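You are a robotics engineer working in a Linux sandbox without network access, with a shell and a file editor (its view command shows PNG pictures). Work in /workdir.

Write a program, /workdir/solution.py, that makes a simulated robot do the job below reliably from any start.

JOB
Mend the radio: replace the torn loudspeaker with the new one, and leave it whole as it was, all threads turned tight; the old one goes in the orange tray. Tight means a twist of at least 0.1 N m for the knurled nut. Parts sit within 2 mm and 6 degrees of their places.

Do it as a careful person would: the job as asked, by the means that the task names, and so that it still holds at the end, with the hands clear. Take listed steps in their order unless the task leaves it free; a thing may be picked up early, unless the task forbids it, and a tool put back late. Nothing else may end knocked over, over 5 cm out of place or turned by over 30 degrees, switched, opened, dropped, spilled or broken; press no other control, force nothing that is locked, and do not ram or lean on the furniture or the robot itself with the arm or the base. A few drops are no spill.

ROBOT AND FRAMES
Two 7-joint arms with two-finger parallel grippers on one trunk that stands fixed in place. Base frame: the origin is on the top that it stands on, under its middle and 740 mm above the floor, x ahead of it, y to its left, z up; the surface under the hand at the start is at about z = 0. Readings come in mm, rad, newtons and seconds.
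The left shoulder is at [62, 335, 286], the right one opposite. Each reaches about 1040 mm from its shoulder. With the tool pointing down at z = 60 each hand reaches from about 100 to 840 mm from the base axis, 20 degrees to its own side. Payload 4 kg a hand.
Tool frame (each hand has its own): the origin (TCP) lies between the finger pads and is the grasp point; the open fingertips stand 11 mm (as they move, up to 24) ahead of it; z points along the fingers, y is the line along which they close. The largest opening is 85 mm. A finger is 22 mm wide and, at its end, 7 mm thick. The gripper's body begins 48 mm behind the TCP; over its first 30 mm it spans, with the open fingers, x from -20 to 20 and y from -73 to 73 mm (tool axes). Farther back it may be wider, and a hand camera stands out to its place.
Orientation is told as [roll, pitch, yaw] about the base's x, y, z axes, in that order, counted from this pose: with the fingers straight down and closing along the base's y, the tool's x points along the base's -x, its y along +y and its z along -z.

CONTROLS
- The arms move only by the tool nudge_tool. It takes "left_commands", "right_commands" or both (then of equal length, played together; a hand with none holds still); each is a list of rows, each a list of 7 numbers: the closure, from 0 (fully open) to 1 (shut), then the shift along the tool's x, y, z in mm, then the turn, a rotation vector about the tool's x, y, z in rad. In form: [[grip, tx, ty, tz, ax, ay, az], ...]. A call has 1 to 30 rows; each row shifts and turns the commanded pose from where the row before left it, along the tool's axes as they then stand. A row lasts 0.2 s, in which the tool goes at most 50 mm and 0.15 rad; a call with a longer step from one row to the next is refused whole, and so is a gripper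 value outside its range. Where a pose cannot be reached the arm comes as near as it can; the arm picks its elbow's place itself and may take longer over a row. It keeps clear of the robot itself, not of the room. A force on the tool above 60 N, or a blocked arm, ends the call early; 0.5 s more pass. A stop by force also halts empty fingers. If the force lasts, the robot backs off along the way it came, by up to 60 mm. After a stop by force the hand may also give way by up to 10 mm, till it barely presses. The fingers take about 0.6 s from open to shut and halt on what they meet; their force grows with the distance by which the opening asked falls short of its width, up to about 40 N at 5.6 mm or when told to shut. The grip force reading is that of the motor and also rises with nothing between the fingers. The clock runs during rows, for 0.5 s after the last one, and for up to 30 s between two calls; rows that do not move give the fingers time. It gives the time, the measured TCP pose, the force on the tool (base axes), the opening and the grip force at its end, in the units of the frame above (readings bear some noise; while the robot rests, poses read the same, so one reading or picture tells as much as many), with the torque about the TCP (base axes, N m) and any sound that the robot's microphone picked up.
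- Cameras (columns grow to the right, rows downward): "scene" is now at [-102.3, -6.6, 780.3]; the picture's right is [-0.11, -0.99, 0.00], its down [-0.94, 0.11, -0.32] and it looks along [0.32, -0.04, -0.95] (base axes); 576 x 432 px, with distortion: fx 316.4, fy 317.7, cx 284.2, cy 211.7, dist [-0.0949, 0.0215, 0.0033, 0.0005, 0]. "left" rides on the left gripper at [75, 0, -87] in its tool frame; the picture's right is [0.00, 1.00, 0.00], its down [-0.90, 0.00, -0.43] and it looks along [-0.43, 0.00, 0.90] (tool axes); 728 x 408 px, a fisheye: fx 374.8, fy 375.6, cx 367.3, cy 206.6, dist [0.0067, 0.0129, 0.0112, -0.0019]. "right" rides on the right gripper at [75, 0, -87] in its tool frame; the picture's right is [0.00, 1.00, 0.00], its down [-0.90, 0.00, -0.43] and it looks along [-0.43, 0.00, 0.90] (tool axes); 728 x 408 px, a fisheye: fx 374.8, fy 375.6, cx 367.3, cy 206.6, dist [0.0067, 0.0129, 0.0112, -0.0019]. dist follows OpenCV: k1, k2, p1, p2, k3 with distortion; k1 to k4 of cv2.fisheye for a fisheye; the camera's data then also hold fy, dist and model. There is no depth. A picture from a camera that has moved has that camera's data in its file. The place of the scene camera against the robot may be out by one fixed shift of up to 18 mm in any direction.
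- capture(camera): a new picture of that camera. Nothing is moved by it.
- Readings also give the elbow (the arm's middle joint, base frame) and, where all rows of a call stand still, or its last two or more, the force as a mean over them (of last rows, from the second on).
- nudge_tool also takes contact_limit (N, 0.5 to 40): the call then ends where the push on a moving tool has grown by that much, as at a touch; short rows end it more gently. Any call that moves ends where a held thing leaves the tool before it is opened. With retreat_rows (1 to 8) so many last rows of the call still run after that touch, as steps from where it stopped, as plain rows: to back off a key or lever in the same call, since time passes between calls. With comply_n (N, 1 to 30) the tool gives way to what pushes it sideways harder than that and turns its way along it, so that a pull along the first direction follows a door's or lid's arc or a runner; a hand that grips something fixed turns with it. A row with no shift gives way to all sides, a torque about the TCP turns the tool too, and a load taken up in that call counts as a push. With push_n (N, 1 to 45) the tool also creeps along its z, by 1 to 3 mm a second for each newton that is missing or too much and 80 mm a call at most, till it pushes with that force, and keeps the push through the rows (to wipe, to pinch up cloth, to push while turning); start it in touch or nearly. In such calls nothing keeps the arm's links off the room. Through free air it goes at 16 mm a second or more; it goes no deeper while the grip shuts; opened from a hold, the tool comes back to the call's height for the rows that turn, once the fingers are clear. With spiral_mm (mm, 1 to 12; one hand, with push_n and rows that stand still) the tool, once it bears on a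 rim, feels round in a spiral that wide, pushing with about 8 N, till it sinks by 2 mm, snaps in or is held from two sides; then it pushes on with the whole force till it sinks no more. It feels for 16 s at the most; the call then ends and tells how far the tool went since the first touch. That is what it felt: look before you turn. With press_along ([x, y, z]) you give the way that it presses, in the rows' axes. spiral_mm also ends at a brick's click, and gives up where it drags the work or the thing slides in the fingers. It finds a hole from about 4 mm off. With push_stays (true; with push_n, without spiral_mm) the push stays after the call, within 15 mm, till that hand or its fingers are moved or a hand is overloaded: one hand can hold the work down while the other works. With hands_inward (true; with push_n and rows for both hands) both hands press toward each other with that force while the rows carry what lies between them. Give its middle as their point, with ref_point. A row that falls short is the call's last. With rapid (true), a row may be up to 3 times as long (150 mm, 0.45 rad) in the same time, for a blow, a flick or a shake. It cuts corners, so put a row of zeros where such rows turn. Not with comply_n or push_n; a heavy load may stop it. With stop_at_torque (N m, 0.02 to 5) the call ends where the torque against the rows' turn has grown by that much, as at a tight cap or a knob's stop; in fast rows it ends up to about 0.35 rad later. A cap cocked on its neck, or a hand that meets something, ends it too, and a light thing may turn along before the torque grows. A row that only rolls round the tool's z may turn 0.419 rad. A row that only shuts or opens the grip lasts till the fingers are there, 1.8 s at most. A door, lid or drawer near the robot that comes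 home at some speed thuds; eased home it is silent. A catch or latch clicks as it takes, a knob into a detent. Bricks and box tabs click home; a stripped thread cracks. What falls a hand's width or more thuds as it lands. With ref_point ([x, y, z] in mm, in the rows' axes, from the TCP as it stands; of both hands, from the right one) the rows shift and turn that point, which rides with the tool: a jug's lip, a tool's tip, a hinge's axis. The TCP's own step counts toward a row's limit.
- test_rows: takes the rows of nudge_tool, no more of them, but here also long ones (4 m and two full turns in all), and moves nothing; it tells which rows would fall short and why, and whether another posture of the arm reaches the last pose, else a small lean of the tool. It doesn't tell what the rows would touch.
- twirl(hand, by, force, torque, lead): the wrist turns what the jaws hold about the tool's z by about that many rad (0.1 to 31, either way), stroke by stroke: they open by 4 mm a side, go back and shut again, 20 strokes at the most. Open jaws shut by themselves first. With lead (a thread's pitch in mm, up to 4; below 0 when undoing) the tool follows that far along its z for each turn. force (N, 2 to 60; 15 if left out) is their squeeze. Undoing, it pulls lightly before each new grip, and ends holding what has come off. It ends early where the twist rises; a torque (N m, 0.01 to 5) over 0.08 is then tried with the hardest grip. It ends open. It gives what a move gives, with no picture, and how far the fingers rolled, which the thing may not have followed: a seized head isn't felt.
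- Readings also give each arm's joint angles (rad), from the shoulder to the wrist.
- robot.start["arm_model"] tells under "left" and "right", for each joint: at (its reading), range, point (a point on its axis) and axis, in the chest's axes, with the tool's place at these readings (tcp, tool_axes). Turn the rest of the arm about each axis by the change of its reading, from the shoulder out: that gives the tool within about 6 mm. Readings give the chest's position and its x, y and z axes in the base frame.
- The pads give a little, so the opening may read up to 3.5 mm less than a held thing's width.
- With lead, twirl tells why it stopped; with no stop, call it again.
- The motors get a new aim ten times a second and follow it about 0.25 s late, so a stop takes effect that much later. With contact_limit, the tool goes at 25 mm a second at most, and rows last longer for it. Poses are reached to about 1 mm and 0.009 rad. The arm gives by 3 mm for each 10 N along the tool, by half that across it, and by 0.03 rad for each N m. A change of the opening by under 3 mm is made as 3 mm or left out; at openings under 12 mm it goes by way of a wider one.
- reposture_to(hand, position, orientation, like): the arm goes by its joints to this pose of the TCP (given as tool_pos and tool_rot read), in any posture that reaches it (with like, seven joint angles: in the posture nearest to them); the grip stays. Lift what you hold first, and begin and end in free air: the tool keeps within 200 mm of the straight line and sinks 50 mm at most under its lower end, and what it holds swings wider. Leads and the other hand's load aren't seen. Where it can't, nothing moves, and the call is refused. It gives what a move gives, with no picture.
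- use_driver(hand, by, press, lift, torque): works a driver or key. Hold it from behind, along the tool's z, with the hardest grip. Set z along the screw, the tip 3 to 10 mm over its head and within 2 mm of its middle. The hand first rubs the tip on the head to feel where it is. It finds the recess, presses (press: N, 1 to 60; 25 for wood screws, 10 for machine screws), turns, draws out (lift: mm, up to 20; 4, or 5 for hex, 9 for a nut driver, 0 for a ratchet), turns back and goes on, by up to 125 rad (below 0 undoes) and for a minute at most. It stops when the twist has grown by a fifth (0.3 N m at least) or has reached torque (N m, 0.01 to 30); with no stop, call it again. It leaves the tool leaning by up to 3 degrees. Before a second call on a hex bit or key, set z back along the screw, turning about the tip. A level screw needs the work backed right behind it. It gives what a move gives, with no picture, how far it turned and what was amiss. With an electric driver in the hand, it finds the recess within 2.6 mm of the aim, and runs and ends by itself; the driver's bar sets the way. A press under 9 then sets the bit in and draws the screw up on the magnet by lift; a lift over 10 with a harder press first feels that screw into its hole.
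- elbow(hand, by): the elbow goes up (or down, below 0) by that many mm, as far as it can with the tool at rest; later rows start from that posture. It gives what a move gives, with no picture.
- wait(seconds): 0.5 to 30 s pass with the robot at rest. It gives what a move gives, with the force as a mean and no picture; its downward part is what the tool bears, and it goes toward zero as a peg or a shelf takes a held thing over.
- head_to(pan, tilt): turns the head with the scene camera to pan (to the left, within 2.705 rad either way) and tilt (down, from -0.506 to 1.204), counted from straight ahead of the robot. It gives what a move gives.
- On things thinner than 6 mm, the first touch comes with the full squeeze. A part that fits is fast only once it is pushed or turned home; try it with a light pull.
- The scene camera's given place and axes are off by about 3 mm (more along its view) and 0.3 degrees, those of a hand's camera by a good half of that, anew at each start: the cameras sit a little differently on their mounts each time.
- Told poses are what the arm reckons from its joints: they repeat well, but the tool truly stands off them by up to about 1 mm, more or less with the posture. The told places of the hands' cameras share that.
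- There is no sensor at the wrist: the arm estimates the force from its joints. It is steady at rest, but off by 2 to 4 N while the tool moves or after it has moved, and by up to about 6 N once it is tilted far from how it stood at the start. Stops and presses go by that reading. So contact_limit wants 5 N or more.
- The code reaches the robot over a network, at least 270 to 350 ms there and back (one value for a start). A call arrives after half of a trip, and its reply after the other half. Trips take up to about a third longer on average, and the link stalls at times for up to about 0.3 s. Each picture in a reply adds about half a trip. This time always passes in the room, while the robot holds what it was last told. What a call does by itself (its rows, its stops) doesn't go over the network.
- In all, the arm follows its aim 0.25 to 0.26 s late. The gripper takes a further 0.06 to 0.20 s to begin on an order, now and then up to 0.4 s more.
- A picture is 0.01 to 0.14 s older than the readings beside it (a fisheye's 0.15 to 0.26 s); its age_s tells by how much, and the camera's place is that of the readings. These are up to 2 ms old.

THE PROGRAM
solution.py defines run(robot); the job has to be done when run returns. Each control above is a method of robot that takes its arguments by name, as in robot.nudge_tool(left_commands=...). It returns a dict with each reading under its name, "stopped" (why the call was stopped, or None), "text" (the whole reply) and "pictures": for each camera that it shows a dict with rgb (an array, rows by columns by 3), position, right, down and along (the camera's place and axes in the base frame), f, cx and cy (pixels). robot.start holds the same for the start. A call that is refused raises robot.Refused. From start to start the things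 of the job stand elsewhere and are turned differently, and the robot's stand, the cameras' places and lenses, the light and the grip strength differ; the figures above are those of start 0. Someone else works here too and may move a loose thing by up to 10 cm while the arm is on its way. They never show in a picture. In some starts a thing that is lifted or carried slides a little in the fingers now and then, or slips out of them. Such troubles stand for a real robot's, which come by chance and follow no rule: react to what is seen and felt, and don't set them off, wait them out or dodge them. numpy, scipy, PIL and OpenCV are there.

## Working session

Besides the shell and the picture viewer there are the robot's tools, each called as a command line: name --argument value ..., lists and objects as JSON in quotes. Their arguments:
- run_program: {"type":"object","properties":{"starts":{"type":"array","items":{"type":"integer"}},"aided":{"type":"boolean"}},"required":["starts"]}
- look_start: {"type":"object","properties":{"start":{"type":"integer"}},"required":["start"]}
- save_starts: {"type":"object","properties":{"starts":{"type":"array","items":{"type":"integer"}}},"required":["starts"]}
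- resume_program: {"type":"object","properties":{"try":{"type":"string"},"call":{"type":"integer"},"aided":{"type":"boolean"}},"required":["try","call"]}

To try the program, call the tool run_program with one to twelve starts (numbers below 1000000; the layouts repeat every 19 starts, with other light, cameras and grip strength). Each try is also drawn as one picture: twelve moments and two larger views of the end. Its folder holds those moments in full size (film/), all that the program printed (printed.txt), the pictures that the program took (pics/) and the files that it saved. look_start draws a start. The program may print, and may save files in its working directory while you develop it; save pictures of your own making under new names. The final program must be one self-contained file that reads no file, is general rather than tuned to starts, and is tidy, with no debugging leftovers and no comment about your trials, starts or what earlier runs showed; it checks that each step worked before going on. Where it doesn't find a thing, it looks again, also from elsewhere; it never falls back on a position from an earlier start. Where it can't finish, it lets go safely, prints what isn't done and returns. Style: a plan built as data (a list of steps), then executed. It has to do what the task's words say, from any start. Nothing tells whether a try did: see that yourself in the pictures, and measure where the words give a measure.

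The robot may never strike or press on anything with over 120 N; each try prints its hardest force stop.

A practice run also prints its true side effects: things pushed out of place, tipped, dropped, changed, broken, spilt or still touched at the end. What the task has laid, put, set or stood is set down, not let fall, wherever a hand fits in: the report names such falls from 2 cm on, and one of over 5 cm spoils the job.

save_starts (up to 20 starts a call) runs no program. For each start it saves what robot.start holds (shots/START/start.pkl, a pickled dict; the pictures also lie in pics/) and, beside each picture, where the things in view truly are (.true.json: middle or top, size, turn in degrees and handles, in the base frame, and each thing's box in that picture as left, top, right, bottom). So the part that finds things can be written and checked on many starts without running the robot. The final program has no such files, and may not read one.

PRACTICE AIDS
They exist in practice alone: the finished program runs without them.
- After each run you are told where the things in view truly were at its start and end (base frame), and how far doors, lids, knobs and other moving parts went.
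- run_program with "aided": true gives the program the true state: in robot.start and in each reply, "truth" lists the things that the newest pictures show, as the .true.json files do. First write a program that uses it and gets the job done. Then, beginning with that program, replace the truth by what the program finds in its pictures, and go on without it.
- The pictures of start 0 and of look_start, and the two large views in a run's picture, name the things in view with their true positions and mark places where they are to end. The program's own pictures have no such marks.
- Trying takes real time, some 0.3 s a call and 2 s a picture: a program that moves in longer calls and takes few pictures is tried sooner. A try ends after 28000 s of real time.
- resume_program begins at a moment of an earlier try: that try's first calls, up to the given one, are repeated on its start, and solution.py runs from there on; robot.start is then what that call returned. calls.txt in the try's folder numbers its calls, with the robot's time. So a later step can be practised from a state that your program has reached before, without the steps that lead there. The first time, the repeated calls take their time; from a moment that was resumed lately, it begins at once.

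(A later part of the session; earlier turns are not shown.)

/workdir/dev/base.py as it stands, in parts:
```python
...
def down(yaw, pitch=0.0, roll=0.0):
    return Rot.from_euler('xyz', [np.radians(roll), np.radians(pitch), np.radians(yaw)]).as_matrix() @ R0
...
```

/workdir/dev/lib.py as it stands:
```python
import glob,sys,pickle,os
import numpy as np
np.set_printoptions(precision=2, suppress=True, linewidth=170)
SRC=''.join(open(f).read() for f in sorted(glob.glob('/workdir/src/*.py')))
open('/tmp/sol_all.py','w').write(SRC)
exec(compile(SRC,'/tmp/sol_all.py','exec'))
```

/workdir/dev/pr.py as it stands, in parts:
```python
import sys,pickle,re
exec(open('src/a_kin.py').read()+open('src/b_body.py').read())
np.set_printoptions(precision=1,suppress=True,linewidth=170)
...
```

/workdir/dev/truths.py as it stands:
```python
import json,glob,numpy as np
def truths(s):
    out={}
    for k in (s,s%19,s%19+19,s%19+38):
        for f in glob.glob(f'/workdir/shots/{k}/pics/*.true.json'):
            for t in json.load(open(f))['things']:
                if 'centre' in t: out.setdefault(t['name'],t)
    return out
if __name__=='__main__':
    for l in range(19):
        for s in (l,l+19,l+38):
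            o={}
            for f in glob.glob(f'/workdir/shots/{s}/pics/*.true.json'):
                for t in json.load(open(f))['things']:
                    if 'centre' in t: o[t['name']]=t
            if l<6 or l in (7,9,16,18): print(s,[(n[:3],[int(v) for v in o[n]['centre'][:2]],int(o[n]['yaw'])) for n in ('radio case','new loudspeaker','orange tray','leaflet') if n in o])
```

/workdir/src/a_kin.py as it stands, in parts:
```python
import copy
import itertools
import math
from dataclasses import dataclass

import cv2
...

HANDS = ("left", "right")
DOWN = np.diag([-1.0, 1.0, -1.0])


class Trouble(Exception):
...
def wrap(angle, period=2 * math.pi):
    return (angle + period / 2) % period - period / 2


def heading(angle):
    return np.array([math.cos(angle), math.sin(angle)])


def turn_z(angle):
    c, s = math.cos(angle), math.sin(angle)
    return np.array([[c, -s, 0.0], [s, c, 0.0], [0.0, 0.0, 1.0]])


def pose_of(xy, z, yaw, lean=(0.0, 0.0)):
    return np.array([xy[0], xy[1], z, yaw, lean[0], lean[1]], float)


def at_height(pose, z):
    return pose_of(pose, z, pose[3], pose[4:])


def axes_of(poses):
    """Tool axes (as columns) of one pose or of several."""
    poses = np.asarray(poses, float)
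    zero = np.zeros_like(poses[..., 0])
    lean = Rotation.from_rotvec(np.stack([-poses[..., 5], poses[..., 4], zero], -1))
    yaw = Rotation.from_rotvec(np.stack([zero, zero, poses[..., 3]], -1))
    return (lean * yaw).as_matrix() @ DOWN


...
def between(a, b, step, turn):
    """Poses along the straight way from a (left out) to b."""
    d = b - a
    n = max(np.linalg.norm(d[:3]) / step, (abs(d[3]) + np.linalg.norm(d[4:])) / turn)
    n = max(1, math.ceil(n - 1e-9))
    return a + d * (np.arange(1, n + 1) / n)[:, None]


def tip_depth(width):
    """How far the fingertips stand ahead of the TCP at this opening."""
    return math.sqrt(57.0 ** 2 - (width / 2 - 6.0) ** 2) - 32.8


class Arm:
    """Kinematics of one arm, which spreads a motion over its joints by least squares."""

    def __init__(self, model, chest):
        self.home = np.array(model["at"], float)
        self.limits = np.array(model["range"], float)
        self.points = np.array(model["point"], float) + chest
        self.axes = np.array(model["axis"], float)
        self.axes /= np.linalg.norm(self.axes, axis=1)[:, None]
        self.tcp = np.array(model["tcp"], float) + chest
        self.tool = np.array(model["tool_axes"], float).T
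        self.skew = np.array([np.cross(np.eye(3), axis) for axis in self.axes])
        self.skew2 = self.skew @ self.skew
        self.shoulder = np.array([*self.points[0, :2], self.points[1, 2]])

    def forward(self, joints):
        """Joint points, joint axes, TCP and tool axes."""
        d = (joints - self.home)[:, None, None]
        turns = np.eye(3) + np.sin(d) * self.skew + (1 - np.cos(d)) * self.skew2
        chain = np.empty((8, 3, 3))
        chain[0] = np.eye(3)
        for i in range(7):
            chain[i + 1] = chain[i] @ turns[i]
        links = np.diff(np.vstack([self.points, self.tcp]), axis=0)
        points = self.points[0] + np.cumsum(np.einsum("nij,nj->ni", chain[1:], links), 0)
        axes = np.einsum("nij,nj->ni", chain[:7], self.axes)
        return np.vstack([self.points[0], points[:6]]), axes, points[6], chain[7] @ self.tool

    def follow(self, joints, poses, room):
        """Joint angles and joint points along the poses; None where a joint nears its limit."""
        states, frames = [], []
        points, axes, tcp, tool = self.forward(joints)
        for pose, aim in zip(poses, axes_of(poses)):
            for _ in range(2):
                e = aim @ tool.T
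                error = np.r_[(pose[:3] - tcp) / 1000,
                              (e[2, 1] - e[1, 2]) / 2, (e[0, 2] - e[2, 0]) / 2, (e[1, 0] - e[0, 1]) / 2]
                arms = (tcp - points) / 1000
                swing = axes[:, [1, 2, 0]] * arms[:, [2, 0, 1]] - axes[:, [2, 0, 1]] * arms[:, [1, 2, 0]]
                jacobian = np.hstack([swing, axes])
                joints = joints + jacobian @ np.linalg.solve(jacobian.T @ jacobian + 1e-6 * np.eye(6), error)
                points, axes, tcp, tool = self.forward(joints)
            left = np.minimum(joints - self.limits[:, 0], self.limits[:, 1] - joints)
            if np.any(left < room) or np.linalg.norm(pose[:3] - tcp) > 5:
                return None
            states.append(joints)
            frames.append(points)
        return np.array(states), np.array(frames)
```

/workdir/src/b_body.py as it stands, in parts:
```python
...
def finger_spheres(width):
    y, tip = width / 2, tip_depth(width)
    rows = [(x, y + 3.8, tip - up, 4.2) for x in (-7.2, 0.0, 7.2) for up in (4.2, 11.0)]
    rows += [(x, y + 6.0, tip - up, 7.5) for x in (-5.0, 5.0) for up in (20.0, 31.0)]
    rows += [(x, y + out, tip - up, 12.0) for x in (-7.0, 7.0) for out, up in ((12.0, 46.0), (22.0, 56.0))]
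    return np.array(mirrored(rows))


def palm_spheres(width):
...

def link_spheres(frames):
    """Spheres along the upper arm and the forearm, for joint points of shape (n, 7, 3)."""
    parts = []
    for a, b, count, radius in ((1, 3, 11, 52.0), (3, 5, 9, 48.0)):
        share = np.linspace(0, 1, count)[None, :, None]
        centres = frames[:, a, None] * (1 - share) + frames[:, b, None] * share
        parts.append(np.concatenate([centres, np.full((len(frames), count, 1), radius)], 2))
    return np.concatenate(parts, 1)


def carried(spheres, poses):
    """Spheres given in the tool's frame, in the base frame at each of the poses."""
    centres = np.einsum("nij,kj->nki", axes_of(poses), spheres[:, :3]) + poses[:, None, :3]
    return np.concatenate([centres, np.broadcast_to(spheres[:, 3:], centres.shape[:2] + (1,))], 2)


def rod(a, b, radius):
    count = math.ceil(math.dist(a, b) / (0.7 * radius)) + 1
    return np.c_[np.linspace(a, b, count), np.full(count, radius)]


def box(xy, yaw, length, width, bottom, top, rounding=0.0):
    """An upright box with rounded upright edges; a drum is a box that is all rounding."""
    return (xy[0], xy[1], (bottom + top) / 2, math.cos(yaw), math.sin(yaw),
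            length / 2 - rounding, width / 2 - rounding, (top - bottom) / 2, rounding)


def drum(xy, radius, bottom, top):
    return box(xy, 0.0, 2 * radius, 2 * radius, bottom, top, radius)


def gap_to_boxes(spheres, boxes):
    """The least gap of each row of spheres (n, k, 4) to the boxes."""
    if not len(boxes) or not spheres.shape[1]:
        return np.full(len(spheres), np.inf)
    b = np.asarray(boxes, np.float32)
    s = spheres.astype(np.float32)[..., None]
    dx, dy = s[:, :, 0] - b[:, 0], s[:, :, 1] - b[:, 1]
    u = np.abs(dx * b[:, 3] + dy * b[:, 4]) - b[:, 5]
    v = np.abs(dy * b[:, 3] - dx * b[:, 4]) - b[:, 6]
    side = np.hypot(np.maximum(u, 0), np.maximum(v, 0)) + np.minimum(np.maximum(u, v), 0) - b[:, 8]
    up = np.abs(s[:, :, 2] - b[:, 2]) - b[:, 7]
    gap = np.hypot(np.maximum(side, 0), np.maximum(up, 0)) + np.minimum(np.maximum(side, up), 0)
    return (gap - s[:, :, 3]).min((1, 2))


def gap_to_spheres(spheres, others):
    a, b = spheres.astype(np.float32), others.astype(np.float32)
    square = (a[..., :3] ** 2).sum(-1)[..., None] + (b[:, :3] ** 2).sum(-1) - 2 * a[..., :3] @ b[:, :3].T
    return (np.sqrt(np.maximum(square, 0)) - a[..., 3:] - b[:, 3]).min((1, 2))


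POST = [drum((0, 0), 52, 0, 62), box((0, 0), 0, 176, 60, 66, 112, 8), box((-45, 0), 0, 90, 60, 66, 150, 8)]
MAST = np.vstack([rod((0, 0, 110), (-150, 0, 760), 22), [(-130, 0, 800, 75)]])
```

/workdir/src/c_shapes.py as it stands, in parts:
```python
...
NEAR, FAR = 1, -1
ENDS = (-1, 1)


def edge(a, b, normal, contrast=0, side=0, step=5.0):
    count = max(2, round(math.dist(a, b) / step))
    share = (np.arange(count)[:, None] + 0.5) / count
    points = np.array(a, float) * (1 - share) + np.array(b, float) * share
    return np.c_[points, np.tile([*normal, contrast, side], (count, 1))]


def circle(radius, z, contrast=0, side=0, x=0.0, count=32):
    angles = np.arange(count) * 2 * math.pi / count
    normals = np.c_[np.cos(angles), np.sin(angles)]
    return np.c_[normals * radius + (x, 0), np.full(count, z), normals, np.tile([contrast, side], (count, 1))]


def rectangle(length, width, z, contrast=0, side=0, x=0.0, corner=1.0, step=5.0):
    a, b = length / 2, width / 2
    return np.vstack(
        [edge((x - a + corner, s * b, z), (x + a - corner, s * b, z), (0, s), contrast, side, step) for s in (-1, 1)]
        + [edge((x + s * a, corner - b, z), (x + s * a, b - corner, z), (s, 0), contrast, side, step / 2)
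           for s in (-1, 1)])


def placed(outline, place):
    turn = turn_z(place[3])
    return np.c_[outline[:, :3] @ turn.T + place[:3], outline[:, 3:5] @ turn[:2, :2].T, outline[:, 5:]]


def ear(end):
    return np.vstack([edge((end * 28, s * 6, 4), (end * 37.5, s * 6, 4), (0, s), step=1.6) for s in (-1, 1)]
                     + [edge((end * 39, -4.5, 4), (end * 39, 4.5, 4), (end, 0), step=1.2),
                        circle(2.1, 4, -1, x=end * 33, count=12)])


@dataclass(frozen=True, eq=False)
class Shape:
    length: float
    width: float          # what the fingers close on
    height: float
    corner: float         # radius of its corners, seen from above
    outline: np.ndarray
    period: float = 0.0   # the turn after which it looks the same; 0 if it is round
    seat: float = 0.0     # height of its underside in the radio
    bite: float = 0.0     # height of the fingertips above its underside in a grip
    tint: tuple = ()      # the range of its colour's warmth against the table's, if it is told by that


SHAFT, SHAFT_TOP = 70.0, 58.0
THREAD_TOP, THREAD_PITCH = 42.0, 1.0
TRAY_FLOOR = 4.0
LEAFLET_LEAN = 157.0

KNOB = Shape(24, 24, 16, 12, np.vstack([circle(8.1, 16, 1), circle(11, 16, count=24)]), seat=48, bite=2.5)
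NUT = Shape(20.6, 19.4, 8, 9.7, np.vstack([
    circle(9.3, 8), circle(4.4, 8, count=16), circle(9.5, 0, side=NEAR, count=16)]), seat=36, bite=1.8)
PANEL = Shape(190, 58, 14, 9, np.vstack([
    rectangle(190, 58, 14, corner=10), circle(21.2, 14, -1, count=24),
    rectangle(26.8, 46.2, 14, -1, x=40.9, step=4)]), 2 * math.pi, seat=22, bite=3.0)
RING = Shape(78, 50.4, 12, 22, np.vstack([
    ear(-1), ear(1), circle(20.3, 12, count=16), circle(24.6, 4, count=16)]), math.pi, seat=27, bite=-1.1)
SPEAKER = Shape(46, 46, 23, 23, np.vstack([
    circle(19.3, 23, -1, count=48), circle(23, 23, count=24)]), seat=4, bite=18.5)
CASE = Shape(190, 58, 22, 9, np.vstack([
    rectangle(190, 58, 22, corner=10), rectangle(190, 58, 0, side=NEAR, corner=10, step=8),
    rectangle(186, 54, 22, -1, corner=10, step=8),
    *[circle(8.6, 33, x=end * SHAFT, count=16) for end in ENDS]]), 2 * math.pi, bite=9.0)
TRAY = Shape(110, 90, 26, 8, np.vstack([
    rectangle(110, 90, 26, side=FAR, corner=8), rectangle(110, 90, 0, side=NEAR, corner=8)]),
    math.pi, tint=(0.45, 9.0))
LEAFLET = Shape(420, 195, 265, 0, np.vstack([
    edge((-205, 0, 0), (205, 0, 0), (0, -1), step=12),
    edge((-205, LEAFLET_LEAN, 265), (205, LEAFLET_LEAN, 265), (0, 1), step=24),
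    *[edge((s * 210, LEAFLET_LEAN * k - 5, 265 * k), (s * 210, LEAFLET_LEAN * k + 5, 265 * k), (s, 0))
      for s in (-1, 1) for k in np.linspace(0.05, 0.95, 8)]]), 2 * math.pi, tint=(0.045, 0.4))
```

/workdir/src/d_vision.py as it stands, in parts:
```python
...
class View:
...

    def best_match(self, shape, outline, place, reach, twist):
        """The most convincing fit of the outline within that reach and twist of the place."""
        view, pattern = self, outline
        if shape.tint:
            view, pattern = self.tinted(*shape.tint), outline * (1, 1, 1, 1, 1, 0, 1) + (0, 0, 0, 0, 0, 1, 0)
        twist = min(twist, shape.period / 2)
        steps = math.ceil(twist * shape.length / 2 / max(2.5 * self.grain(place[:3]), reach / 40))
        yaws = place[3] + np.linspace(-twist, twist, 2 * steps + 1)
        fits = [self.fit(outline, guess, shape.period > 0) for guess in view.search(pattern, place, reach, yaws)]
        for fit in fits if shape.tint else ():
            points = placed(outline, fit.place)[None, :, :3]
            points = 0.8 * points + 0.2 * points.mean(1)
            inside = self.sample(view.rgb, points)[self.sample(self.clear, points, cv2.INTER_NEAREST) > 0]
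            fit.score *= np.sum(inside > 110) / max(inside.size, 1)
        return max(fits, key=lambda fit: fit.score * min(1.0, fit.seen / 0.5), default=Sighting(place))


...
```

```bash
cd /workdir; mkdir -p old; cp -r src old/src_v0
python3 - <<'EOF'
import re
s=open('src/a_kin.py').read()
s=s.replace("import copy\nimport itertools\nimport math\nfrom dataclasses import dataclass\n","import copy\nimport itertools\nimport math\nfrom dataclasses import dataclass, replace\n")
s=s.replace('''HANDS = ("left", "right")
''','''HANDS = ("left", "right")
OTHER = {"left": "right", "right": "left"}
SIDE = {"left": 1, "right": -1}
''')
s=s.replace('''def axes_of(poses):''','''def raised(pose, by):
    return at_height(pose, pose[2] + by)


def axes_of(poses):''')
s=s.replace('''    def __init__(self, model, chest):
        self.home''','''    def __init__(self, hand, model, chest):
        self.hand = hand
        self.home''')
s=s.replace('''    def forward(self, joints):''','''    def middle_yaw(self, xy):
        """The tool's yaw over that point when the last joint is in the middle of its range."""
        return SIDE[self.hand] * math.pi + math.atan2(xy[1] - self.shoulder[1], xy[0] - self.shoulder[0])

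    def yaws(self, xy, anchor, step):
        """The yaws that the wrist allows over that point, in steps from the anchor."""
        middle = self.middle_yaw(xy)
        return np.arange(anchor + math.ceil((middle - 3.0 - anchor) / step) * step, middle + 3.0, step)

    def room(self, joints):
        return np.minimum(joints - self.limits[:, 0], self.limits[:, 1] - joints)

    def forward(self, joints):''')
s=s.replace('''            left = np.minimum(joints - self.limits[:, 0], self.limits[:, 1] - joints)
            if np.any(left < room) or''','''            if np.any(self.room(joints) < room) or''')
open('src/a_kin.py','w').write(s)

s=open('src/b_body.py').read()
s=s.replace('''def link_spheres(frames):''','''def hand_spheres(width):
    return np.vstack([finger_spheres(width), palm_spheres(width)])


def link_spheres(frames):''')
s=s.replace('''def gap_to_boxes(spheres, boxes):''','''def corners(solid):
    x, y, z, cos, sin, *half, rounding = solid
    signs = np.array(list(itertools.product((-1, 1), repeat=3)))
    return (x, y, z) + signs * np.add(half, (rounding, rounding, 0)) @ turn_z(math.atan2(sin, cos)).T


def gap_to_boxes(spheres, boxes):''')
s=s.rstrip('\n')+"\nBASES = [drum((60, 330 * side), 48, 0, 286) for side in SIDE.values()]\n"
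open('src/b_body.py','w').write(s)

s=open('src/c_shapes.py').read()
i=s.index('@dataclass(frozen=True, eq=False)\nclass Shape')
s=s[:i]+'''@dataclass(frozen=True, eq=False)
class Thing:
    name: str
    length: float
    width: float          # what the fingers close on
    height: float
    corner: float         # radius of its corners, seen from above
    outline: np.ndarray
    period: float = 0.0   # the turn after which it looks the same; 0 if it is round
    keyed: bool = False   # whether it has to go back turned as it was
    end: int = 0          # the shaft that it belongs on
    seat: float = 0.0     # height of its underside in the radio
    entry: float = 0.0    # height of its underside where it may first touch on its way in
    bite: float = 0.0     # height of the fingertips above its underside in a grip
    tint: tuple = ()      # the range of its colour's warmth against the table's, if it is told by that


SHAFTS = {-1: "volume", 1: "tuning"}
SHAFT, SHAFT_TOP = 70.0, 58.0
THREAD_TOP, THREAD_PITCH = 42.0, 1.0
PANEL_TOP, KNOB_TOP = 36.0, 64.0
TRAY_FLOOR = 4.0
LEAFLET_LEAN = 157.0

KNOBS = {end: Thing(f"{name} knob", 24, 24, 16, 12, np.vstack([circle(8.1, 16, 1), circle(11, 16, count=24)]),
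                    keyed=True, end=end, seat=48, entry=SHAFT_TOP, bite=2.5) for end, name in SHAFTS.items()}
NUTS = {end: Thing(f"{name} nut", 20.6, 19.4, 8, 9.7, np.vstack([
    circle(9.3, 8), circle(4.4, 8, count=16), circle(9.5, 0, side=NEAR, count=16)]),
    end=end, seat=PANEL_TOP, entry=SHAFT_TOP, bite=1.8) for end, name in SHAFTS.items()}
PANEL = Thing("front panel", 190, 58, 14, 9, np.vstack([
    rectangle(190, 58, 14, corner=10), circle(21.2, 14, -1, count=24),
    rectangle(26.8, 46.2, 14, -1, x=40.9, step=4)]), 2 * math.pi, True, seat=22, entry=SHAFT_TOP - 10, bite=3.0)
RING = Thing("clamp ring with the grille", 78, 50.4, 12, 22, np.vstack([
    ear(-1), ear(1), circle(20.3, 12, count=16), circle(24.6, 4, count=16)]),
    math.pi, True, seat=27, entry=36, bite=-1.1)
OLD_SPEAKER, NEW_SPEAKER = (Thing(f"{age} loudspeaker", 46, 46, 23, 23, np.vstack([
    circle(19.3, 23, -1, count=48), circle(23, 23, count=24)]), seat=4, entry=16, bite=18.5) for age in ("torn", "new"))
RADIO = Thing("radio", 190, 58, 39, 9, np.vstack([
    rectangle(190, 58, 22, corner=10), rectangle(190, 58, 0, side=NEAR, corner=10, step=8),
    rectangle(186, 54, 22, -1, corner=10, step=8),
    *[circle(8.6, 33, x=end * SHAFT, count=16) for end in SHAFTS]]), 2 * math.pi, True, bite=9.0)
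TRAY = Thing("orange tray", 110, 90, 26, 8, np.vstack([
    rectangle(110, 90, 26, side=FAR, corner=8), rectangle(110, 90, 0, side=NEAR, corner=8)]),
    math.pi, tint=(0.45, 9.0))
LEAFLET = Thing("leaflet", 420, 195, 265, 0, np.vstack([
    edge((-205, 0, 0), (205, 0, 0), (0, -1), step=12),
    edge((-205, LEAFLET_LEAN, 265), (205, LEAFLET_LEAN, 265), (0, 1), step=24),
    *[edge((s * 210, LEAFLET_LEAN * k - 5, 265 * k), (s * 210, LEAFLET_LEAN * k + 5, 265 * k), (s, 0))
      for s in (-1, 1) for k in np.linspace(0.05, 0.95, 8)]]), 2 * math.pi, tint=(0.045, 0.4))
'''
s=s.replace("ENDS = (-1, 1)\n","")
open('src/c_shapes.py','w').write(s)

s=open('src/d_vision.py').read()
s=s.replace("def best_match(self, shape, outline","def best_match(self, thing, outline").replace("shape.tint","thing.tint").replace("shape.period","thing.period").replace("shape.length","thing.length")
open('src/d_vision.py','w').write(s)
EOF
cat > src/e_world.py <<'EOF'


# ---------------------------------------------------------------- where the things are

def solids_of(thing, place):
    solids = [box(place, place[3], thing.length, thing.width, place[2], place[2] + thing.height, thing.corner)]
    if thing is RADIO:
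        solids += [drum(place[:2] + heading(place[3]) * end * SHAFT, 12, 0, KNOB_TOP) for end in SHAFTS]
    return solids


def spheres_of(thing):
    """Spheres round the thing's sides, in its own frame."""
    radius = min(thing.height / 2, 20.0)
    a, b = thing.length / 2 - radius, thing.width / 2 - radius
    ring = [(a, b, radius), (-a, b, radius), (-a, -b, radius), (a, -b, radius)]
    spheres = [rod(ring[i - 1], ring[i], 1.6 * radius)[1:, :3] for i in range(4)]
    if thing is RADIO:
        spheres += [[(end * SHAFT, 0, KNOB_TOP - 15)] for end in SHAFTS]
    spheres = np.vstack(spheres)
    return np.c_[spheres, np.full(len(spheres), radius)]


def in_frame_of(place, points):
    return (np.asarray(points)[..., :3] - place[:3]) @ turn_z(place[3])


def gap_to_leaflet(spheres, place):
    """The leaflet is a wedge: its place is the middle of its foot, and it leans back toward its own y."""
    along, back, up = np.moveaxis(in_frame_of(place, spheres), -1, 0)
    ahead = (up * LEAFLET_LEAN - back * LEAFLET.height) / math.hypot(LEAFLET_LEAN, LEAFLET.height)
    across = np.max([ahead, -back, back - LEAFLET.width, up - LEAFLET.height], 0)
    beside = np.abs(along) - LEAFLET.length / 2
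    gap = np.hypot(np.maximum(across, 0), np.maximum(beside, 0)) + np.minimum(np.maximum(across, beside), 0)
    return (gap - spheres[..., 3]).min(1)


def apart(thing, a, b):
    """How far the thing's farthest point is from one of two places to the other."""
    return math.dist(a[:2], b[:2]) + (abs(wrap(a[3] - b[3])) * thing.length / 2 if thing.period else 0)


@dataclass(frozen=True)
class World:
    """What is known of the things."""
    places: dict         # of those that stand loose
    fitted: frozenset    # the parts that sit in the radio
    span: tuple = ()     # from which x to which the table reaches

    def seat(self, part):
        radio = self.places[RADIO]
        return np.array([*(radio[:2] + heading(radio[3]) * part.end * SHAFT), part.seat, radio[3]])

    def place(self, thing):
        return self.seat(thing) if thing in self.fitted else self.places[thing]

    def lifting(self, thing):
        places = {other: place for other, place in self.places.items() if other is not thing}
        return replace(self, places=places, fitted=self.fitted - {thing})

    def setting(self, thing, place):
        return replace(self, places={**self.places, thing: np.array(place, float)}, fitted=self.fitted - {thing})

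    def fitting(self, part):
        return replace(self.lifting(part), fitted=self.fitted | {part})

    def bearer(self, place):
        """The radio or the tray, if the place is in or on it."""
        for thing in (RADIO, TRAY):
            if thing in self.places and place[2] > 1:
                along, across, _ = np.abs(in_frame_of(self.places[thing], place))
                if along < thing.length / 2 and across < thing.width / 2:
                    return thing
        return None

    def solids(self, without=()):
        if LEAFLET not in self.places:
            return [box((0, 0), 0, 2000, 2000, 0, LEAFLET.height + 20)]
        return [solid for thing, place in self.places.items() if thing not in (LEAFLET, *without)
                for solid in solids_of(thing, place)]

    def hulls(self, without=()):
        """Corners of the loose things, which may hide others."""
        hulls = [corners(solid) for thing, place in self.places.items() if thing not in (LEAFLET, *without)
                 for solid in solids_of(thing, place)]
        if LEAFLET in self.places and LEAFLET not in without:
            hulls.append(placed(LEAFLET.outline, self.places[LEAFLET])[:, :3][::4])
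        return hulls

    def outline(self, thing):
        """The edges that the thing shows; those of the radio depend on what sits in it."""
        if thing is not RADIO:
            return thing.outline
        if PANEL in self.fitted:
            layers, outlines = [[PANEL]] + [[KNOBS[end], NUTS[end]] for end in SHAFTS], []
        else:
            layers, outlines = [[RING, NEW_SPEAKER, OLD_SPEAKER]], [RADIO.outline]
        for layer in layers:
            outlines += [placed(part.outline, (part.end * SHAFT, 0, part.seat, 0))
                         for part in layer if part in self.fitted][:1]
        return np.vstack(outlines)


@dataclass(frozen=True, eq=False)
class Hold:
    """How a thing sits in a hand that is tilted about the line along which its fingers close."""
    thing: Thing
    offset: np.ndarray   # of the thing's place from the TCP, in axes that turn with the tool's yaw
    turn: float = 0.0    # the tool's yaw less the thing's
    tilt: float = 0.0

    @staticmethod
    def meant(thing, turn=0.0, tilt=0.0):
        depth = tip_depth(thing.width)
        return Hold(thing, np.array([-depth * math.sin(tilt), 0, -thing.bite - depth * math.cos(tilt)]), turn, tilt)

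    @staticmethod
    def found(thing, place, pose, tilt):
        return Hold(thing, in_frame_of(pose, place), pose[3] - place[3], tilt)

    def place(self, pose):
        return np.array([*(pose[:3] + turn_z(pose[3]) @ self.offset), pose[3] - self.turn])

    def pose(self, place, yaw):
        x, y, z = place[:3] - turn_z(yaw) @ self.offset
        return pose_of((x, y), z, yaw, self.tilt * heading(yaw))

    def spheres(self):
        """The thing's spheres in the tool's frame."""
        spheres = spheres_of(self.thing)
        centres = spheres[:, :3] @ turn_z(-self.turn if self.thing.period else 0).T + self.offset
        return np.c_[centres @ axes_of(pose_of((0, 0), 0, 0, (self.tilt, 0))), spheres[:, 3]]

    def body(self):
        return np.vstack([hand_spheres(self.thing.width + GAPE), self.spheres()])


GAPE = 12.0   # by how much the fingers open wider than what they take or leave
EOF
cat > src/f_plan.py <<'EOF'


# ---------------------------------------------------------------- finding ways

REST_JOINTS = np.array([0.0, -0.03, 0.0, 1.53, 0.0, 1.65, 0.55])
REST_OPENING = 30.0
JOINT_ROOM = np.array([0.25, 0.2, 0.25, 0.05, 0.25, 0.15, 0.25])
SPARE = 3.0          # mm that a choice keeps in hand for what a closer look may change
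YAW_STEP = math.pi / 12
TILTS = (0.0, 0.15, -0.15, 0.3, -0.3, 0.45, -0.45)


@dataclass(frozen=True, eq=False)
class Stance:
    """How an arm stands."""
    arm: Arm
    pose: np.ndarray
    joints: np.ndarray
    body: np.ndarray     # spheres of the hand and of what it holds, in the tool's frame

    def spheres(self):
        frame = self.arm.forward(self.joints)[0]
        return np.vstack([carried(self.body, self.pose[None])[0], link_spheres(frame[None])[0]])


class Space:
    """What an arm has to keep clear of. Slack is the gap to each kind of obstacle less its margin."""

    def __init__(self, world, other, without=(), spare=0.0):
        self.solids, self.leaflet = world.solids(without), world.places.get(LEAFLET)
        self.other, self.spare = other.spheres(), spare
        self.far_wall = max([470.0] + [place[0] + 200 for place in world.places.values()])

    def slack(self, spheres):
        x, y, _, radius = np.moveaxis(spheres, -1, 0)
        walls = np.min([self.far_wall - x, x + 190, 425 - np.abs(y)], 0) - radius
        leaflet = np.full(len(x), np.inf) if self.leaflet is None else gap_to_leaflet(spheres, self.leaflet)
        return np.c_[gap_to_spheres(spheres, MAST) - 14, gap_to_spheres(spheres, self.other) - 16,
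                     leaflet - 9, walls.min(1)] - self.spare

    def arm_slack(self, frames):
        return self.slack(link_spheres(frames))

    def hand_slack(self, body, poses):
        spheres = carried(body, np.asarray(poses))
        low = [gap_to_boxes(spheres, solids) - margin for solids, margin in ((self.solids, 3), (POST, 5), (BASES, 16))]
        return np.c_[self.slack(spheres), np.transpose(low) - self.spare]


def along(start, corners, step, turn):
    """Poses along the straight legs from the start through the corners, leg by leg."""
    return [between(a, b, step, turn) for a, b in zip([start, *corners], corners)]


def detours(start, goal):
    """Lists of corners that lead from the start to the goal, the quickest first."""
    def over(pose, rise):
        return [raised(pose, rise)] if 0 < rise < 440 - pose[2] else []

    def effort(corners):
        legs = np.abs(np.diff([start, *corners], axis=0))
        return np.sum(np.maximum(np.linalg.norm(legs[:, :3], axis=1), 200 * legs[:, 3:].sum(1)) + 40)

    rises, random = (0, 25, 55, 100, 170, 260), np.random.default_rng(0)
    ways = [over(start, a) + over(goal, b) + [goal] for a in rises for b in rises]
    for _ in range(240):
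        middle = (start + goal) / 2
        middle[:2] += random.normal(0, 70, 2)
        middle[2] = min(min(start[2], goal[2]) + random.uniform(20, 260), 430)
        turn = [np.r_[middle[:3], end[3:]] for end in (start, goal)]
        ways.append(over(start, random.choice(rises[:4])) + [[middle], turn, turn[:1], turn[1:]][random.integers(4)]
                    + over(goal, random.choice(rises[:4])) + [goal])
    return sorted({np.array(way).tobytes(): way for way in ways}.values(), key=effort)


def route(stance, goal, space, then=(), room=JOINT_ROOM):
    """Corners of a free way to the goal from which the arm can go on as told, and its stance there."""
    arm, start = stance.arm, stance.pose
    ends = space.hand_slack(stance.body, [start, goal])
    if ends[1].min() < -SPARE - 1:
        return None
    hand_need = np.minimum(ends.min(0), (1, 1, 3, 0, 5, 3, 1)) - 1
    arm_need = np.minimum(space.arm_slack(arm.forward(stance.joints)[0][None])[0], 0) - 1
    room = np.minimum(room, arm.room(stance.joints) - 0.02)
    known, tries = {}, 0

    def clear(a, b):
        key = a.tobytes() + b.tobytes()
        if key not in known:
            known[key] = all(np.all(space.hand_slack(stance.body, between(a, b, step, step / 120)) >= hand_need)
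                             for step in (50, 10))
        return known[key]

    for corners in detours(start, goal):
        if all(clear(a, b) for a, b in zip([start, *corners], corners)):
            legs = along(start, [*corners, *then], 40, 0.2)
            followed = arm.follow(stance.joints, np.vstack(legs), room)
            if followed and np.all(space.arm_slack(followed[1]) >= arm_need):
                arrival = sum(len(leg) for leg in legs[:len(corners)]) - 1
                return corners, replace(stance, pose=goal, joints=followed[0][arrival])
            tries += 1
            if tries > 25:
                break
    return None


@dataclass(frozen=True, eq=False)
class Site:
    """How a hand comes down on a thing's place."""
    hand: str
    low: np.ndarray
    high: np.ndarray
    tilt: float
    cost: float


@dataclass(frozen=True, eq=False)
class Station:
    """How one hand works at a shaft, between two yaws, while the other holds the radio down."""
    hand: str
    yaws: tuple
    press: np.ndarray


def hover_rise(world, place):
    return KNOB_TOP + 7 - place[2] if world.bearer(place) is RADIO else 40.0


def tightness(slack):
    return 1.5 * max(0.0, 12.0 - slack)


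class Planner:
    """Chooses hands, grips and places, with the idle arm at its rest."""

    def __init__(self, arms):
        self.arms, self.rests, self.postures = arms, {}, {}
        for hand, arm in arms.items():
            pose = pose_of((360, 335 * SIDE[hand]), 420, 2.62 * SIDE[hand])
            joints = arm.follow(REST_JOINTS, [pose] * 3, 0.0)[0][-1]
            self.rests[hand] = Stance(arm, pose, joints, hand_spheres(REST_OPENING))

    def space(self, world, hand, without=(), spare=SPARE):
        return Space(world, self.rests[OTHER[hand]], without, spare)

    def posture(self, hand, pose, body, space):
        """The stance in which the arm would come to the pose from its rest, if it can stand so."""
        arm, rest, key = self.arms[hand], self.rests[hand], (hand, *np.round(pose / (3, 3, 3, 0.03, 0.03, 0.03)))
        if key not in self.postures:
            way = np.vstack(along(rest.pose, [at_height(pose, max(pose[2], 260)), pose], 80, 0.4))
            self.postures[key] = arm.follow(rest.joints, way, -np.inf)
        if self.postures[key]:
            joints, frames = self.postures[key]
            if np.all(arm.room(joints[-1]) > 1.3 * JOINT_ROOM) and space.arm_slack(frames[-1:]).min() > 0:
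                return Stance(arm, pose, joints[-1], body)
        return None

    def sites(self, world, hand, hold, place, yaws, room=0.0):
        """The ways to hold the thing at the place with one of these yaws and that much room round it."""
        if not len(yaws):
            return []
        space = self.space(world, hand, (hold.thing, world.bearer(place)))
        body, rise = hold.body(), hover_rise(world, place)
        lows = np.array([hold.pose(place, yaw) for yaw in yaws])
        slacks = np.min([space.hand_slack(body, lows + (0, 0, share * rise, 0, 0, 0)).min(1)
                         for share in (0, 0.5, 1)], 0)
        if room:
            load = carried(hold.spheres(), lows)
            gaps = [gap_to_boxes(load, space.solids + POST + BASES), gap_to_leaflet(load, space.leaflet),
                    (load[..., 0] - load[..., 3]).min(1) - world.span[0],
                    world.span[1] - (load[..., 0] + load[..., 3]).max(1)]
            slacks[np.min(gaps, 0) < room] = -1
        sites = []
        for low, slack in zip(lows, slacks):
            stance = slack >= 0 and self.posture(hand, low, body, space)
            if stance:
                strain = 40 * np.maximum(0, 3 * JOINT_ROOM - stance.arm.room(stance.joints)).sum()
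                sites.append(Site(hand, low, raised(low, rise), hold.tilt, tightness(slack) + strain))
        return sites

    def yaws(self, world, hand, thing, place, turn=None):
        """The yaws with which the thing can be held at the place, given its turn in the hand."""
        if turn is not None and thing.keyed:
            return self.arms[hand].yaws(place, place[3] + turn, 2 * math.pi)
        across = thing.period or (world.bearer(place) is RADIO and not thing.end)
        return self.arms[hand].yaws(place, place[3], math.pi if across else YAW_STEP)

    def spots(self, world, hand, hold, near):
        """Sites for setting the held thing aside on the table, spot by spot, the best first."""
        grid = np.array([(x, y, 8.0, hold.thing.width / 2) for x in np.arange(*world.span, 15.0)
                         for y in np.arange(-300.0, 301, 15)])[:, None]
        gaps = np.minimum(gap_to_boxes(grid, world.solids([hold.thing]) + POST + BASES),
                          gap_to_leaflet(grid, world.places[LEAFLET]))
        x, y = grid[:, 0, 0], grid[:, 0, 1]
        shoulder = self.arms[hand].shoulder
        costs = np.hypot(x - near[0], y - near[1]) + 5 * np.maximum(0, 36 - gaps)
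        usable = (gaps > 18) & (np.hypot(x - shoulder[0], y - shoulder[1]) > 235)
        for i in sorted(np.flatnonzero(usable), key=lambda i: costs[i]):
            place = np.array([x[i], y[i], 0.0, 0.0])
            yaws = self.arms[hand].yaws(place, 0.0, YAW_STEP * (1 if hold.thing.period else 2))
            sites = [site for site in self.sites(world, hand, hold, place, yaws, 18.0) if site.cost < tightness(3)]
            if sites:
                yield sites

    def drops(self, world, hand, hold, place):
        return self.sites(world, hand, hold, place, self.yaws(world, hand, hold.thing, place, hold.turn))

    def picks(self, world, hand, thing, tilt=0.0):
        place = world.place(thing)
        return self.sites(world, hand, Hold.meant(thing, tilt=tilt), place, self.yaws(world, hand, thing, place))

    def nearest(self, world, stance, sites, spare=SPARE):
        """The best of the sites that can be reached from the stance, with the stance there."""
        space = self.space(world, stance.arm.hand, spare=spare)
        for site in sorted(sites, key=lambda site: site.cost + 3 * abs(site.low[3] - stance.pose[3]))[:6]:
            way = route(stance, site.high, space, [site.low], JOINT_ROOM * (1 if spare else 0.6))
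            if way:
                return site, way[1]
        return None

    def carry(self, world, thing, targets, hands=HANDS, tilts=TILTS[:1]):
        """Sites for taking the thing and for leaving it; targets(hand, hold) gives the choice of the latter."""
        place, lifted = world.place(thing), world.lifting(thing)
        for tilt in tilts:
            options = []
            for hand in hands:
                drops = None
                for pick in self.picks(world, hand, thing, tilt):
                    hold = Hold.meant(thing, pick.low[3] - place[3], tilt)
                    if drops is None or thing.keyed:
                        drops = targets(hand, hold)
                    if drops:
                        cost = pick.cost + min(drop.cost + 3 * abs(drop.low[3] - pick.low[3])
                                               + math.dist(drop.low[:2], place[:2]) / 20 for drop in drops)
                        options.append((cost, pick, hold, drops))
            for _, pick, hold, drops in sorted(options, key=lambda option: option[0])[:6]:
                empty = replace(self.rests[pick.hand], body=hand_spheres(thing.width + GAPE))
                there = self.nearest(world, empty, [pick])
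                back = there and self.nearest(lifted, replace(there[1], body=hold.body()), drops)
                if back:
                    return pick, back[0]
        return None

    def carry_to(self, world, thing, place, hands=HANDS, tilts=TILTS[:1]):
        lifted = world.lifting(thing)
        return self.carry(world, thing, lambda hand, hold: self.drops(lifted, hand, hold, place), hands, tilts)

    def carry_aside(self, world, thing):
        near = world.place(thing)
        return self.carry(world, thing, lambda hand, hold: next(self.spots(world, hand, hold, near), []))

    def presses(self, world, hand, end):
        """Poses in which the shut fingers can hold the radio down beyond its middle, with their costs."""
        radio, body = world.places[RADIO], hand_spheres(0.0)
        away = radio[3] + (math.pi if end > 0 else 0)
        poses, costs = [], []
        for out, aside in ((34, 0), (42, 0), (34, 13), (34, -13), (44, 13), (44, -13)):
            tip = [*(radio[:2] + out * heading(away) + aside * heading(away + math.pi / 2)), PANEL_TOP]
            for lean, swing, yaw in itertools.product((0.1, 0.22, 0.34, 0.46, 0.58), (-0.7, 0.0, 0.7),
                                                      self.arms[hand].yaws(tip, away, 2 * YAW_STEP)):
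                poses.append(pose_of(tip, PANEL_TOP, yaw, lean * heading(away + swing)))
                costs.append(25 * lean + abs(aside) / 4 + 3 * abs(swing))
        poses = np.array(poses)
        poses[:, :3] -= axes_of(poses)[:, :, 2] * tip_depth(0.0)
        spheres = carried(body, poses)
        poses[:, 2] += PANEL_TOP - (spheres[..., 2] - spheres[..., 3]).min(1)
        space = self.space(world, hand, [RADIO])
        space.solids += solids_of(RADIO, radio)[1:]
        slacks = space.hand_slack(body, poses).min(1)
        return poses[slacks >= 0], [cost + tightness(slack) / 2 for cost, slack in zip(costs, slacks) if slack >= 0]

    def stations(self, world, end):
        """Stations for that shaft, the best first."""
        hold, seat, options = Hold.meant(NUTS[end]), world.seat(NUTS[end]), []
        for hand in HANDS:
            sites = self.sites(world, hand, hold, seat, self.arms[hand].yaws(seat, seat[3], YAW_STEP))
            presses, costs = self.presses(world, OTHER[hand], end) if len(sites) > 6 else ((), ())
            if not len(presses):
                continue
            holders = carried(hand_spheres(0.0), presses)
            gaps = np.array([gap_to_spheres(holders, carried(hold.body(), site.low[None])[0]) for site in sites])
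            for steps in (12, 9, 6):
                for i in range(len(sites) - steps):
                    window = sites[i:i + steps + 1]
                    if window[-1].low[3] - window[0].low[3] < (steps + 0.5) * YAW_STEP:
                        own = max(site.cost for site in window) / 2 + 3 * (12 - steps)
                        slacks = gaps[i:i + steps + 1].min(0) - 16 - SPARE
                        options += [(own + costs[k] + tightness(slacks[k]) / 2, window, presses[k])
                                    for k in np.flatnonzero(slacks >= 0)]
        routed = 0
        for _, window, press in sorted(options, key=lambda option: option[0]):
            hand = window[0].hand
            holder = self.posture(OTHER[hand], press, hand_spheres(0.0), self.space(world, OTHER[hand], [RADIO]))
            if not holder:
                continue
            beside = Space(world, holder, [RADIO], SPARE)
            if all(self.posture(hand, site.low, hold.body(), beside) for site in window[::3]):
                station = Station(hand, (window[0].low[3], window[-1].low[3]), press)
                if self.can_man(world, station, window[0], window[-1].low):
                    yield station
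                routed += 1
                if routed > 12:
                    return

    def can_man(self, world, station, site, last):
        """Whether both hands can come to the station from their rests."""
        worker = replace(self.rests[station.hand], body=hand_spheres(36.0))
        way = route(worker, site.high, self.space(world, station.hand), [site.low, last])
        holder = replace(self.rests[OTHER[station.hand]], body=hand_spheres(0.0))
        return bool(way and route(holder, raised(station.press, PRESS_RISE), Space(world, way[1], spare=SPARE),
                                  [station.press]))

    def layout(self, world):
        """Spots for the panel and the ring, if the whole job can be done with the radio where it is."""
        if not all(self.picks(world, "left", part) or self.picks(world, "right", part) for part in (PANEL, RING)):
            return None
        stations = {}
        for end in SHAFTS:
            stations[end] = next(self.stations(world, end), None)
            if not stations[end]:
                return None
        spots = {}
        for part in (PANEL, RING):
            carry = self.carry_aside(world, part)
            if not carry:
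                return None
            spots[part] = Hold.meant(part).place(carry[1].low)
            world = world.setting(part, spots[part])
        for part in (*KNOBS.values(), *NUTS.values()):
            hold = Hold.meant(part)
            sites = next(self.spots(world, stations[part.end].hand, hold, world.seat(part)), None)
            if not sites:
                return None
            world = world.setting(part, hold.place(sites[0].low))
        return spots


PRESS_RISE = 38.0
EOF
cat > dev/common.py <<'EOF'
from lib import *
import time,json
from truths import truths
def T(tr,name): return [t for t in tr if t['name']==name and 'centre' in t]
def start(s): return pickle.load(open(f'/workdir/shots/{s}/start.pkl','rb'))
REV={7:((-102,-140,84),(0,165,90),215),9:((-68,24,90),None,310),16:((-66,-7,90),(97,128,-68),315),18:((-127,135,90),None,265)}
def true_world(s):
    tr=truths(s); L=s%19; P={}
    def pl(t): return np.array([*t['centre'][:2],0,math.radians(t['yaw'])])
    P[RADIO]=pl(tr['radio case']); P[NEW_SPEAKER]=pl(tr['new loudspeaker'])
    if 'orange tray' in tr: P[TRAY]=pl(tr['orange tray'])
    else:
        x,y,a=REV[L][1] if L in REV else (135,-140,-90); P[TRAY]=np.array([x,y,0,math.radians(a)])
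    if L in REV:
        x,y,a=REV[L][0]; P[LEAFLET]=np.array([x,y,0,math.radians(a)]); span=(x,REV[L][2])
    else:
        p=pl(tr['leaflet']); p[:2]-=heading(p[3]+math.pi/2)*96.5; P[LEAFLET]=p; span=(-50,p[0]+60)
    return World(P,frozenset([PANEL,RING,OLD_SPEAKER,*KNOBS.values(),*NUTS.values()]),span)
def arms_of(r): return {h:Arm(h,r['arm_model'][h],np.array(r['chest position'])) for h in HANDS}
EOF
cat > dev/t1.py <<'EOF'
from common import *
D=np.degrees
for s in map(int,sys.argv[1:]) if len(sys.argv)>1 else range(19):
    w=true_world(s); P=Planner(arms_of(start(s))); t0=time.process_time(); line=f'{s:2d} '
    for end in SHAFTS:
        st=next(P.stations(w,end),None)
        line+=' | '+(f'{st.hand[0]} {D(st.yaws).round()} lean {np.linalg.norm(st.press[4:]):.2f}' if st else 'none')
    t1=time.process_time()
    line+=f' t{t1-t0:.1f} | '+' '.join(''.join(h[0] for h in HANDS if P.picks(w,h,p)) or '-' for p in (PANEL,RING,OLD_SPEAKER))
    lay=P.layout(w); line+=' | '+(' '.join(str((v*(1,1,1,57.3)).round()[[0,1,3]]) for v in lay.values()) if lay else 'NO')+f' t{time.process_time()-t1:.1f}'
    print(line,flush=True)
EOF
cd dev; python3 t1.py
```

```text
 0  | r [-147.   33.] lean 0.58 | r [-57.  33.] lean 0.46 t2.3 | lr lr lr | [ 190. -240.   90.] [  85.   90. -135.] t4.1
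 1  | r [-145.  -55.] lean 0.58 | none t0.2 | - - - | NO t0.0
 2  | none | none t0.5 | - lr lr | NO t0.0
 3  | none | none t1.5 | lr lr lr | NO t0.4
 4  | l [125. 215.] lean 0.34 | none t0.5 | - lr lr | NO t0.0
 5  | none | none t7.1 | lr lr lr | NO t0.6
 6  | none | l [ -3. 177.] lean 0.58 t2.9 | r r r | NO t0.5
 7  | l [ 66. 156.] lean 0.58 | none t0.4 | - - - | NO t0.0
 8  | r [-180.   -0.] lean 0.46 | r [-60.  30.] lean 0.46 t1.2 | lr lr lr | [ 40. 135. -60.] [  25. -120.  105.] t2.0
 9  | r [-54.  36.] lean 0.46 | none t1.6 | lr lr lr | NO t1.3
10  | none | none t0.5 | - lr lr | NO t0.0
11  | none | none t0.3 | - lr lr | NO t0.0
12  | none | r [-81.  54.] lean 0.46 t2.1 | r r r | NO t1.4
13  | l [-22.  68.] lean 0.58 | l [ -7. 173.] lean 0.58 t2.0 | lr lr lr | [ 85. 105. -60.] [220. 210. -90.] t2.5
14  | none | none t1.0 | r r r | NO t0.2
15  | none | none t0.0 | r r r | NO t0.0
16  | l [-56. 124.] lean 0.46 | none t1.2 | lr lr lr | NO t1.0
17  | r [-134.   46.] lean 0.46 | l [ 91. 226.] lean 0.34 t3.2 | lr lr lr | [205. 210. -60.] [ 160.  -15. -150.] t4.0
18  | none | none t0.5 | - lr lr | NO t0.0
```

```bash
cd /workdir/dev; cat > t2.py <<'EOF'
from common import *
D=np.degrees
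CAT='MOLWtPB'
for s in map(int,sys.argv[1:]):
    w=true_world(s); P=Planner(arms_of(start(s)))
    print(s,w.places[RADIO],w.places[LEAFLET])
    for end in SHAFTS:
        hold=Hold.meant(NUTS[end]); seat=w.seat(NUTS[end])
        for h in HANDS:
            sp=P.space(w,h,[RADIO]); ys=P.arms[h].yaws(seat,seat[3],YAW_STEP); line=''
            for y in ys:
                low=hold.pose(seat,y); sl=np.min([sp.hand_slack(hold.body(),[raised(low,r)])[0] for r in (0,17,35)],0)
                if sl.min()<0: line+=CAT[sl.argmin()]
                elif not P.posture(h,low,hold.body(),sp):
                    k=[v for kk,v in P.postures.items()][-1]
                    if k is None: line+='x'
                    else:
                        rm=P.arms[h].room(k[0][-1])-1.3*JOINT_ROOM
                        line+=str(rm.argmin()+1) if rm.min()<0 else CAT[sp.arm_slack(k[1][-1:])[0].argmin()].lower()
                else: line+='.'
            pr,co=P.presses(w,OTHER[h],end); ok=[p for p in pr[::5] if P.posture(OTHER[h],p,hand_spheres(0.),P.space(w,OTHER[h],[RADIO]))]
            print('  ',end,h[0],seat[:2].round(),f'{D(ys[0]):5.0f}',line,'presses',len(pr),'posture ok',5*len(ok),'leans',sorted({round(float(np.linalg.norm(p[4:])),2) for p in ok}))
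EOF
python3 t2.py 0 2 3 5 9 10 16 18
```

```text
0 [195.   -25.     0.    -1.52] [254.63  22.95   0.    -1.52]
   -1 l [191.  45.]   -57 ....................777 presses 178 posture ok 110 leans [0.1, 0.22, 0.34, 0.46]
   -1 r [191.  45.]  -267 77.................... presses 194 posture ok 160 leans [0.1, 0.22, 0.34, 0.46, 0.58]
   1 l [199. -95.]   -57 ....................777 presses 170 posture ok 145 leans [0.1, 0.22, 0.34, 0.46, 0.58]
   1 r [199. -95.]  -282 777.................... presses 187 posture ok 120 leans [0.1, 0.22, 0.34]
2 [140.    35.     0.    -2.06] [253.74  39.73   0.    -1.64]
   -1 l [173.  97.]   -43 ...................7777 presses 39 posture ok 20 leans [0.1, 0.22]
   -1 r [173.  97.]  -268 777.................... presses 39 posture ok 40 leans [0.1, 0.22, 0.34, 0.46, 0.58]
   1 l [107. -27.]   -73 PPPMMMPPPPPPPPPPPPPPPPP presses 194 posture ok 170 leans [0.1, 0.22, 0.34, 0.46, 0.58]
   1 r [107. -27.]  -268 PPPPPPPPPPPPPPPPMMMPPPP presses 194 posture ok 115 leans [0.1, 0.22, 0.34, 0.46, 0.58]
3 [157.    90.     0.    -1.31] [274.51  48.32   0.    -1.55]
   -1 l [139. 158.]   -45 444444444444xxxxxxxxx44 presses 150 posture ok 135 leans [0.1, 0.22, 0.34, 0.46, 0.58]
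   -1 r [139. 158.]  -270 777.................... presses 159 posture ok 135 leans [0.1, 0.22, 0.34, 0.46, 0.58]
   1 l [175.  22.]   -60 ....................777 presses 187 posture ok 170 leans [0.1, 0.22, 0.34, 0.46, 0.58]
   1 r [175.  22.]  -270 777.................... presses 190 posture ok 0 leans []
5 [193.    72.     0.    -1.54] [277.74 -50.73   0.    -1.5 ]
   -1 l [191. 142.]   -43 44444444444444444447777 presses 176 posture ok 150 leans [0.1, 0.22, 0.34, 0.46, 0.58]
   -1 r [191. 142.]  -268 77..................... presses 180 posture ok 145 leans [0.1, 0.22, 0.34, 0.46, 0.58]
   1 l [195.   2.]   -58 ....................777 presses 193 posture ok 165 leans [0.1, 0.22, 0.34, 0.46, 0.58]
   1 r [195.   2.]  -283 777.................... presses 176 posture ok 45 leans [0.1, 0.22, 0.34, 0.46, 0.58]
9 [233.    89.     0.     1.68] [-68.    24.     0.     1.57]
   -1 l [240.  19.]   -39 ....................777 presses 180 posture ok 165 leans [0.1, 0.22, 0.34, 0.46, 0.58]
   -1 r [240.  19.]  -279 77..................... presses 179 posture ok 60 leans [0.1, 0.22, 0.34, 0.46, 0.58]
   1 l [226. 159.]   -24 4444444444444444444777 presses 187 posture ok 160 leans [0.1, 0.22, 0.34, 0.46, 0.58]
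   1 r [226. 159.]  -279 777.................... presses 187 posture ok 160 leans [0.1, 0.22, 0.34, 0.46, 0.58]
10 [140.    70.     0.    -1.94] [278.69  53.1    0.    -1.73]
   -1 l [165. 135.]   -51 444444444444444444477xx presses 60 posture ok 45 leans [0.1, 0.22, 0.34]
   -1 r [165. 135.]  -261 77..................... presses 60 posture ok 55 leans [0.1, 0.22, 0.34, 0.46, 0.58]
   1 l [115.   5.]   -66 PPPPMMPPPPPPPPPPPPPPPPP presses 179 posture ok 155 leans [0.1, 0.22, 0.34, 0.46, 0.58]
   1 r [115.   5.]  -261 PPPPPPPPPPPPPPPPPMMPPPP presses 196 posture ok 45 leans [0.1, 0.22, 0.34, 0.46, 0.58]
16 [178.   -55.     0.     1.12] [-66.    -7.     0.     1.57]
   -1 l [ 147. -118.]   -56 ....................77 presses 179 posture ok 165 leans [0.1, 0.22, 0.34, 0.46, 0.58]
   -1 r [ 147. -118.]  -281 xxxx7444444444444444444 presses 202 posture ok 165 leans [0.1, 0.22, 0.34, 0.46, 0.58]
   1 l [209.   8.]   -56 ....................777 presses 179 posture ok 0 leans []
   1 r [209.   8.]  -281 777.................... presses 202 posture ok 140 leans [0.1, 0.22, 0.34, 0.46, 0.58]
18 [147.    66.     0.     1.19] [-127.    135.      0.      1.57]
   -1 l [121.   1.]   -67 PPPPMMPPPPPPPPPP..PPPPP presses 179 posture ok 155 leans [0.1, 0.22, 0.34, 0.46, 0.58]
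   -1 r [121.   1.]  -262 PPPPP..PPPPPPPPPPMMPPPP presses 196 posture ok 50 leans [0.1, 0.22, 0.34, 0.46, 0.58]
   1 l [173. 131.]   -52 44444444444444444447777 presses 74 posture ok 60 leans [0.1, 0.22, 0.34, 0.46]
   1 r [173. 131.]  -262 77..................... presses 74 posture ok 65 leans [0.1, 0.22, 0.34, 0.46, 0.58]
```

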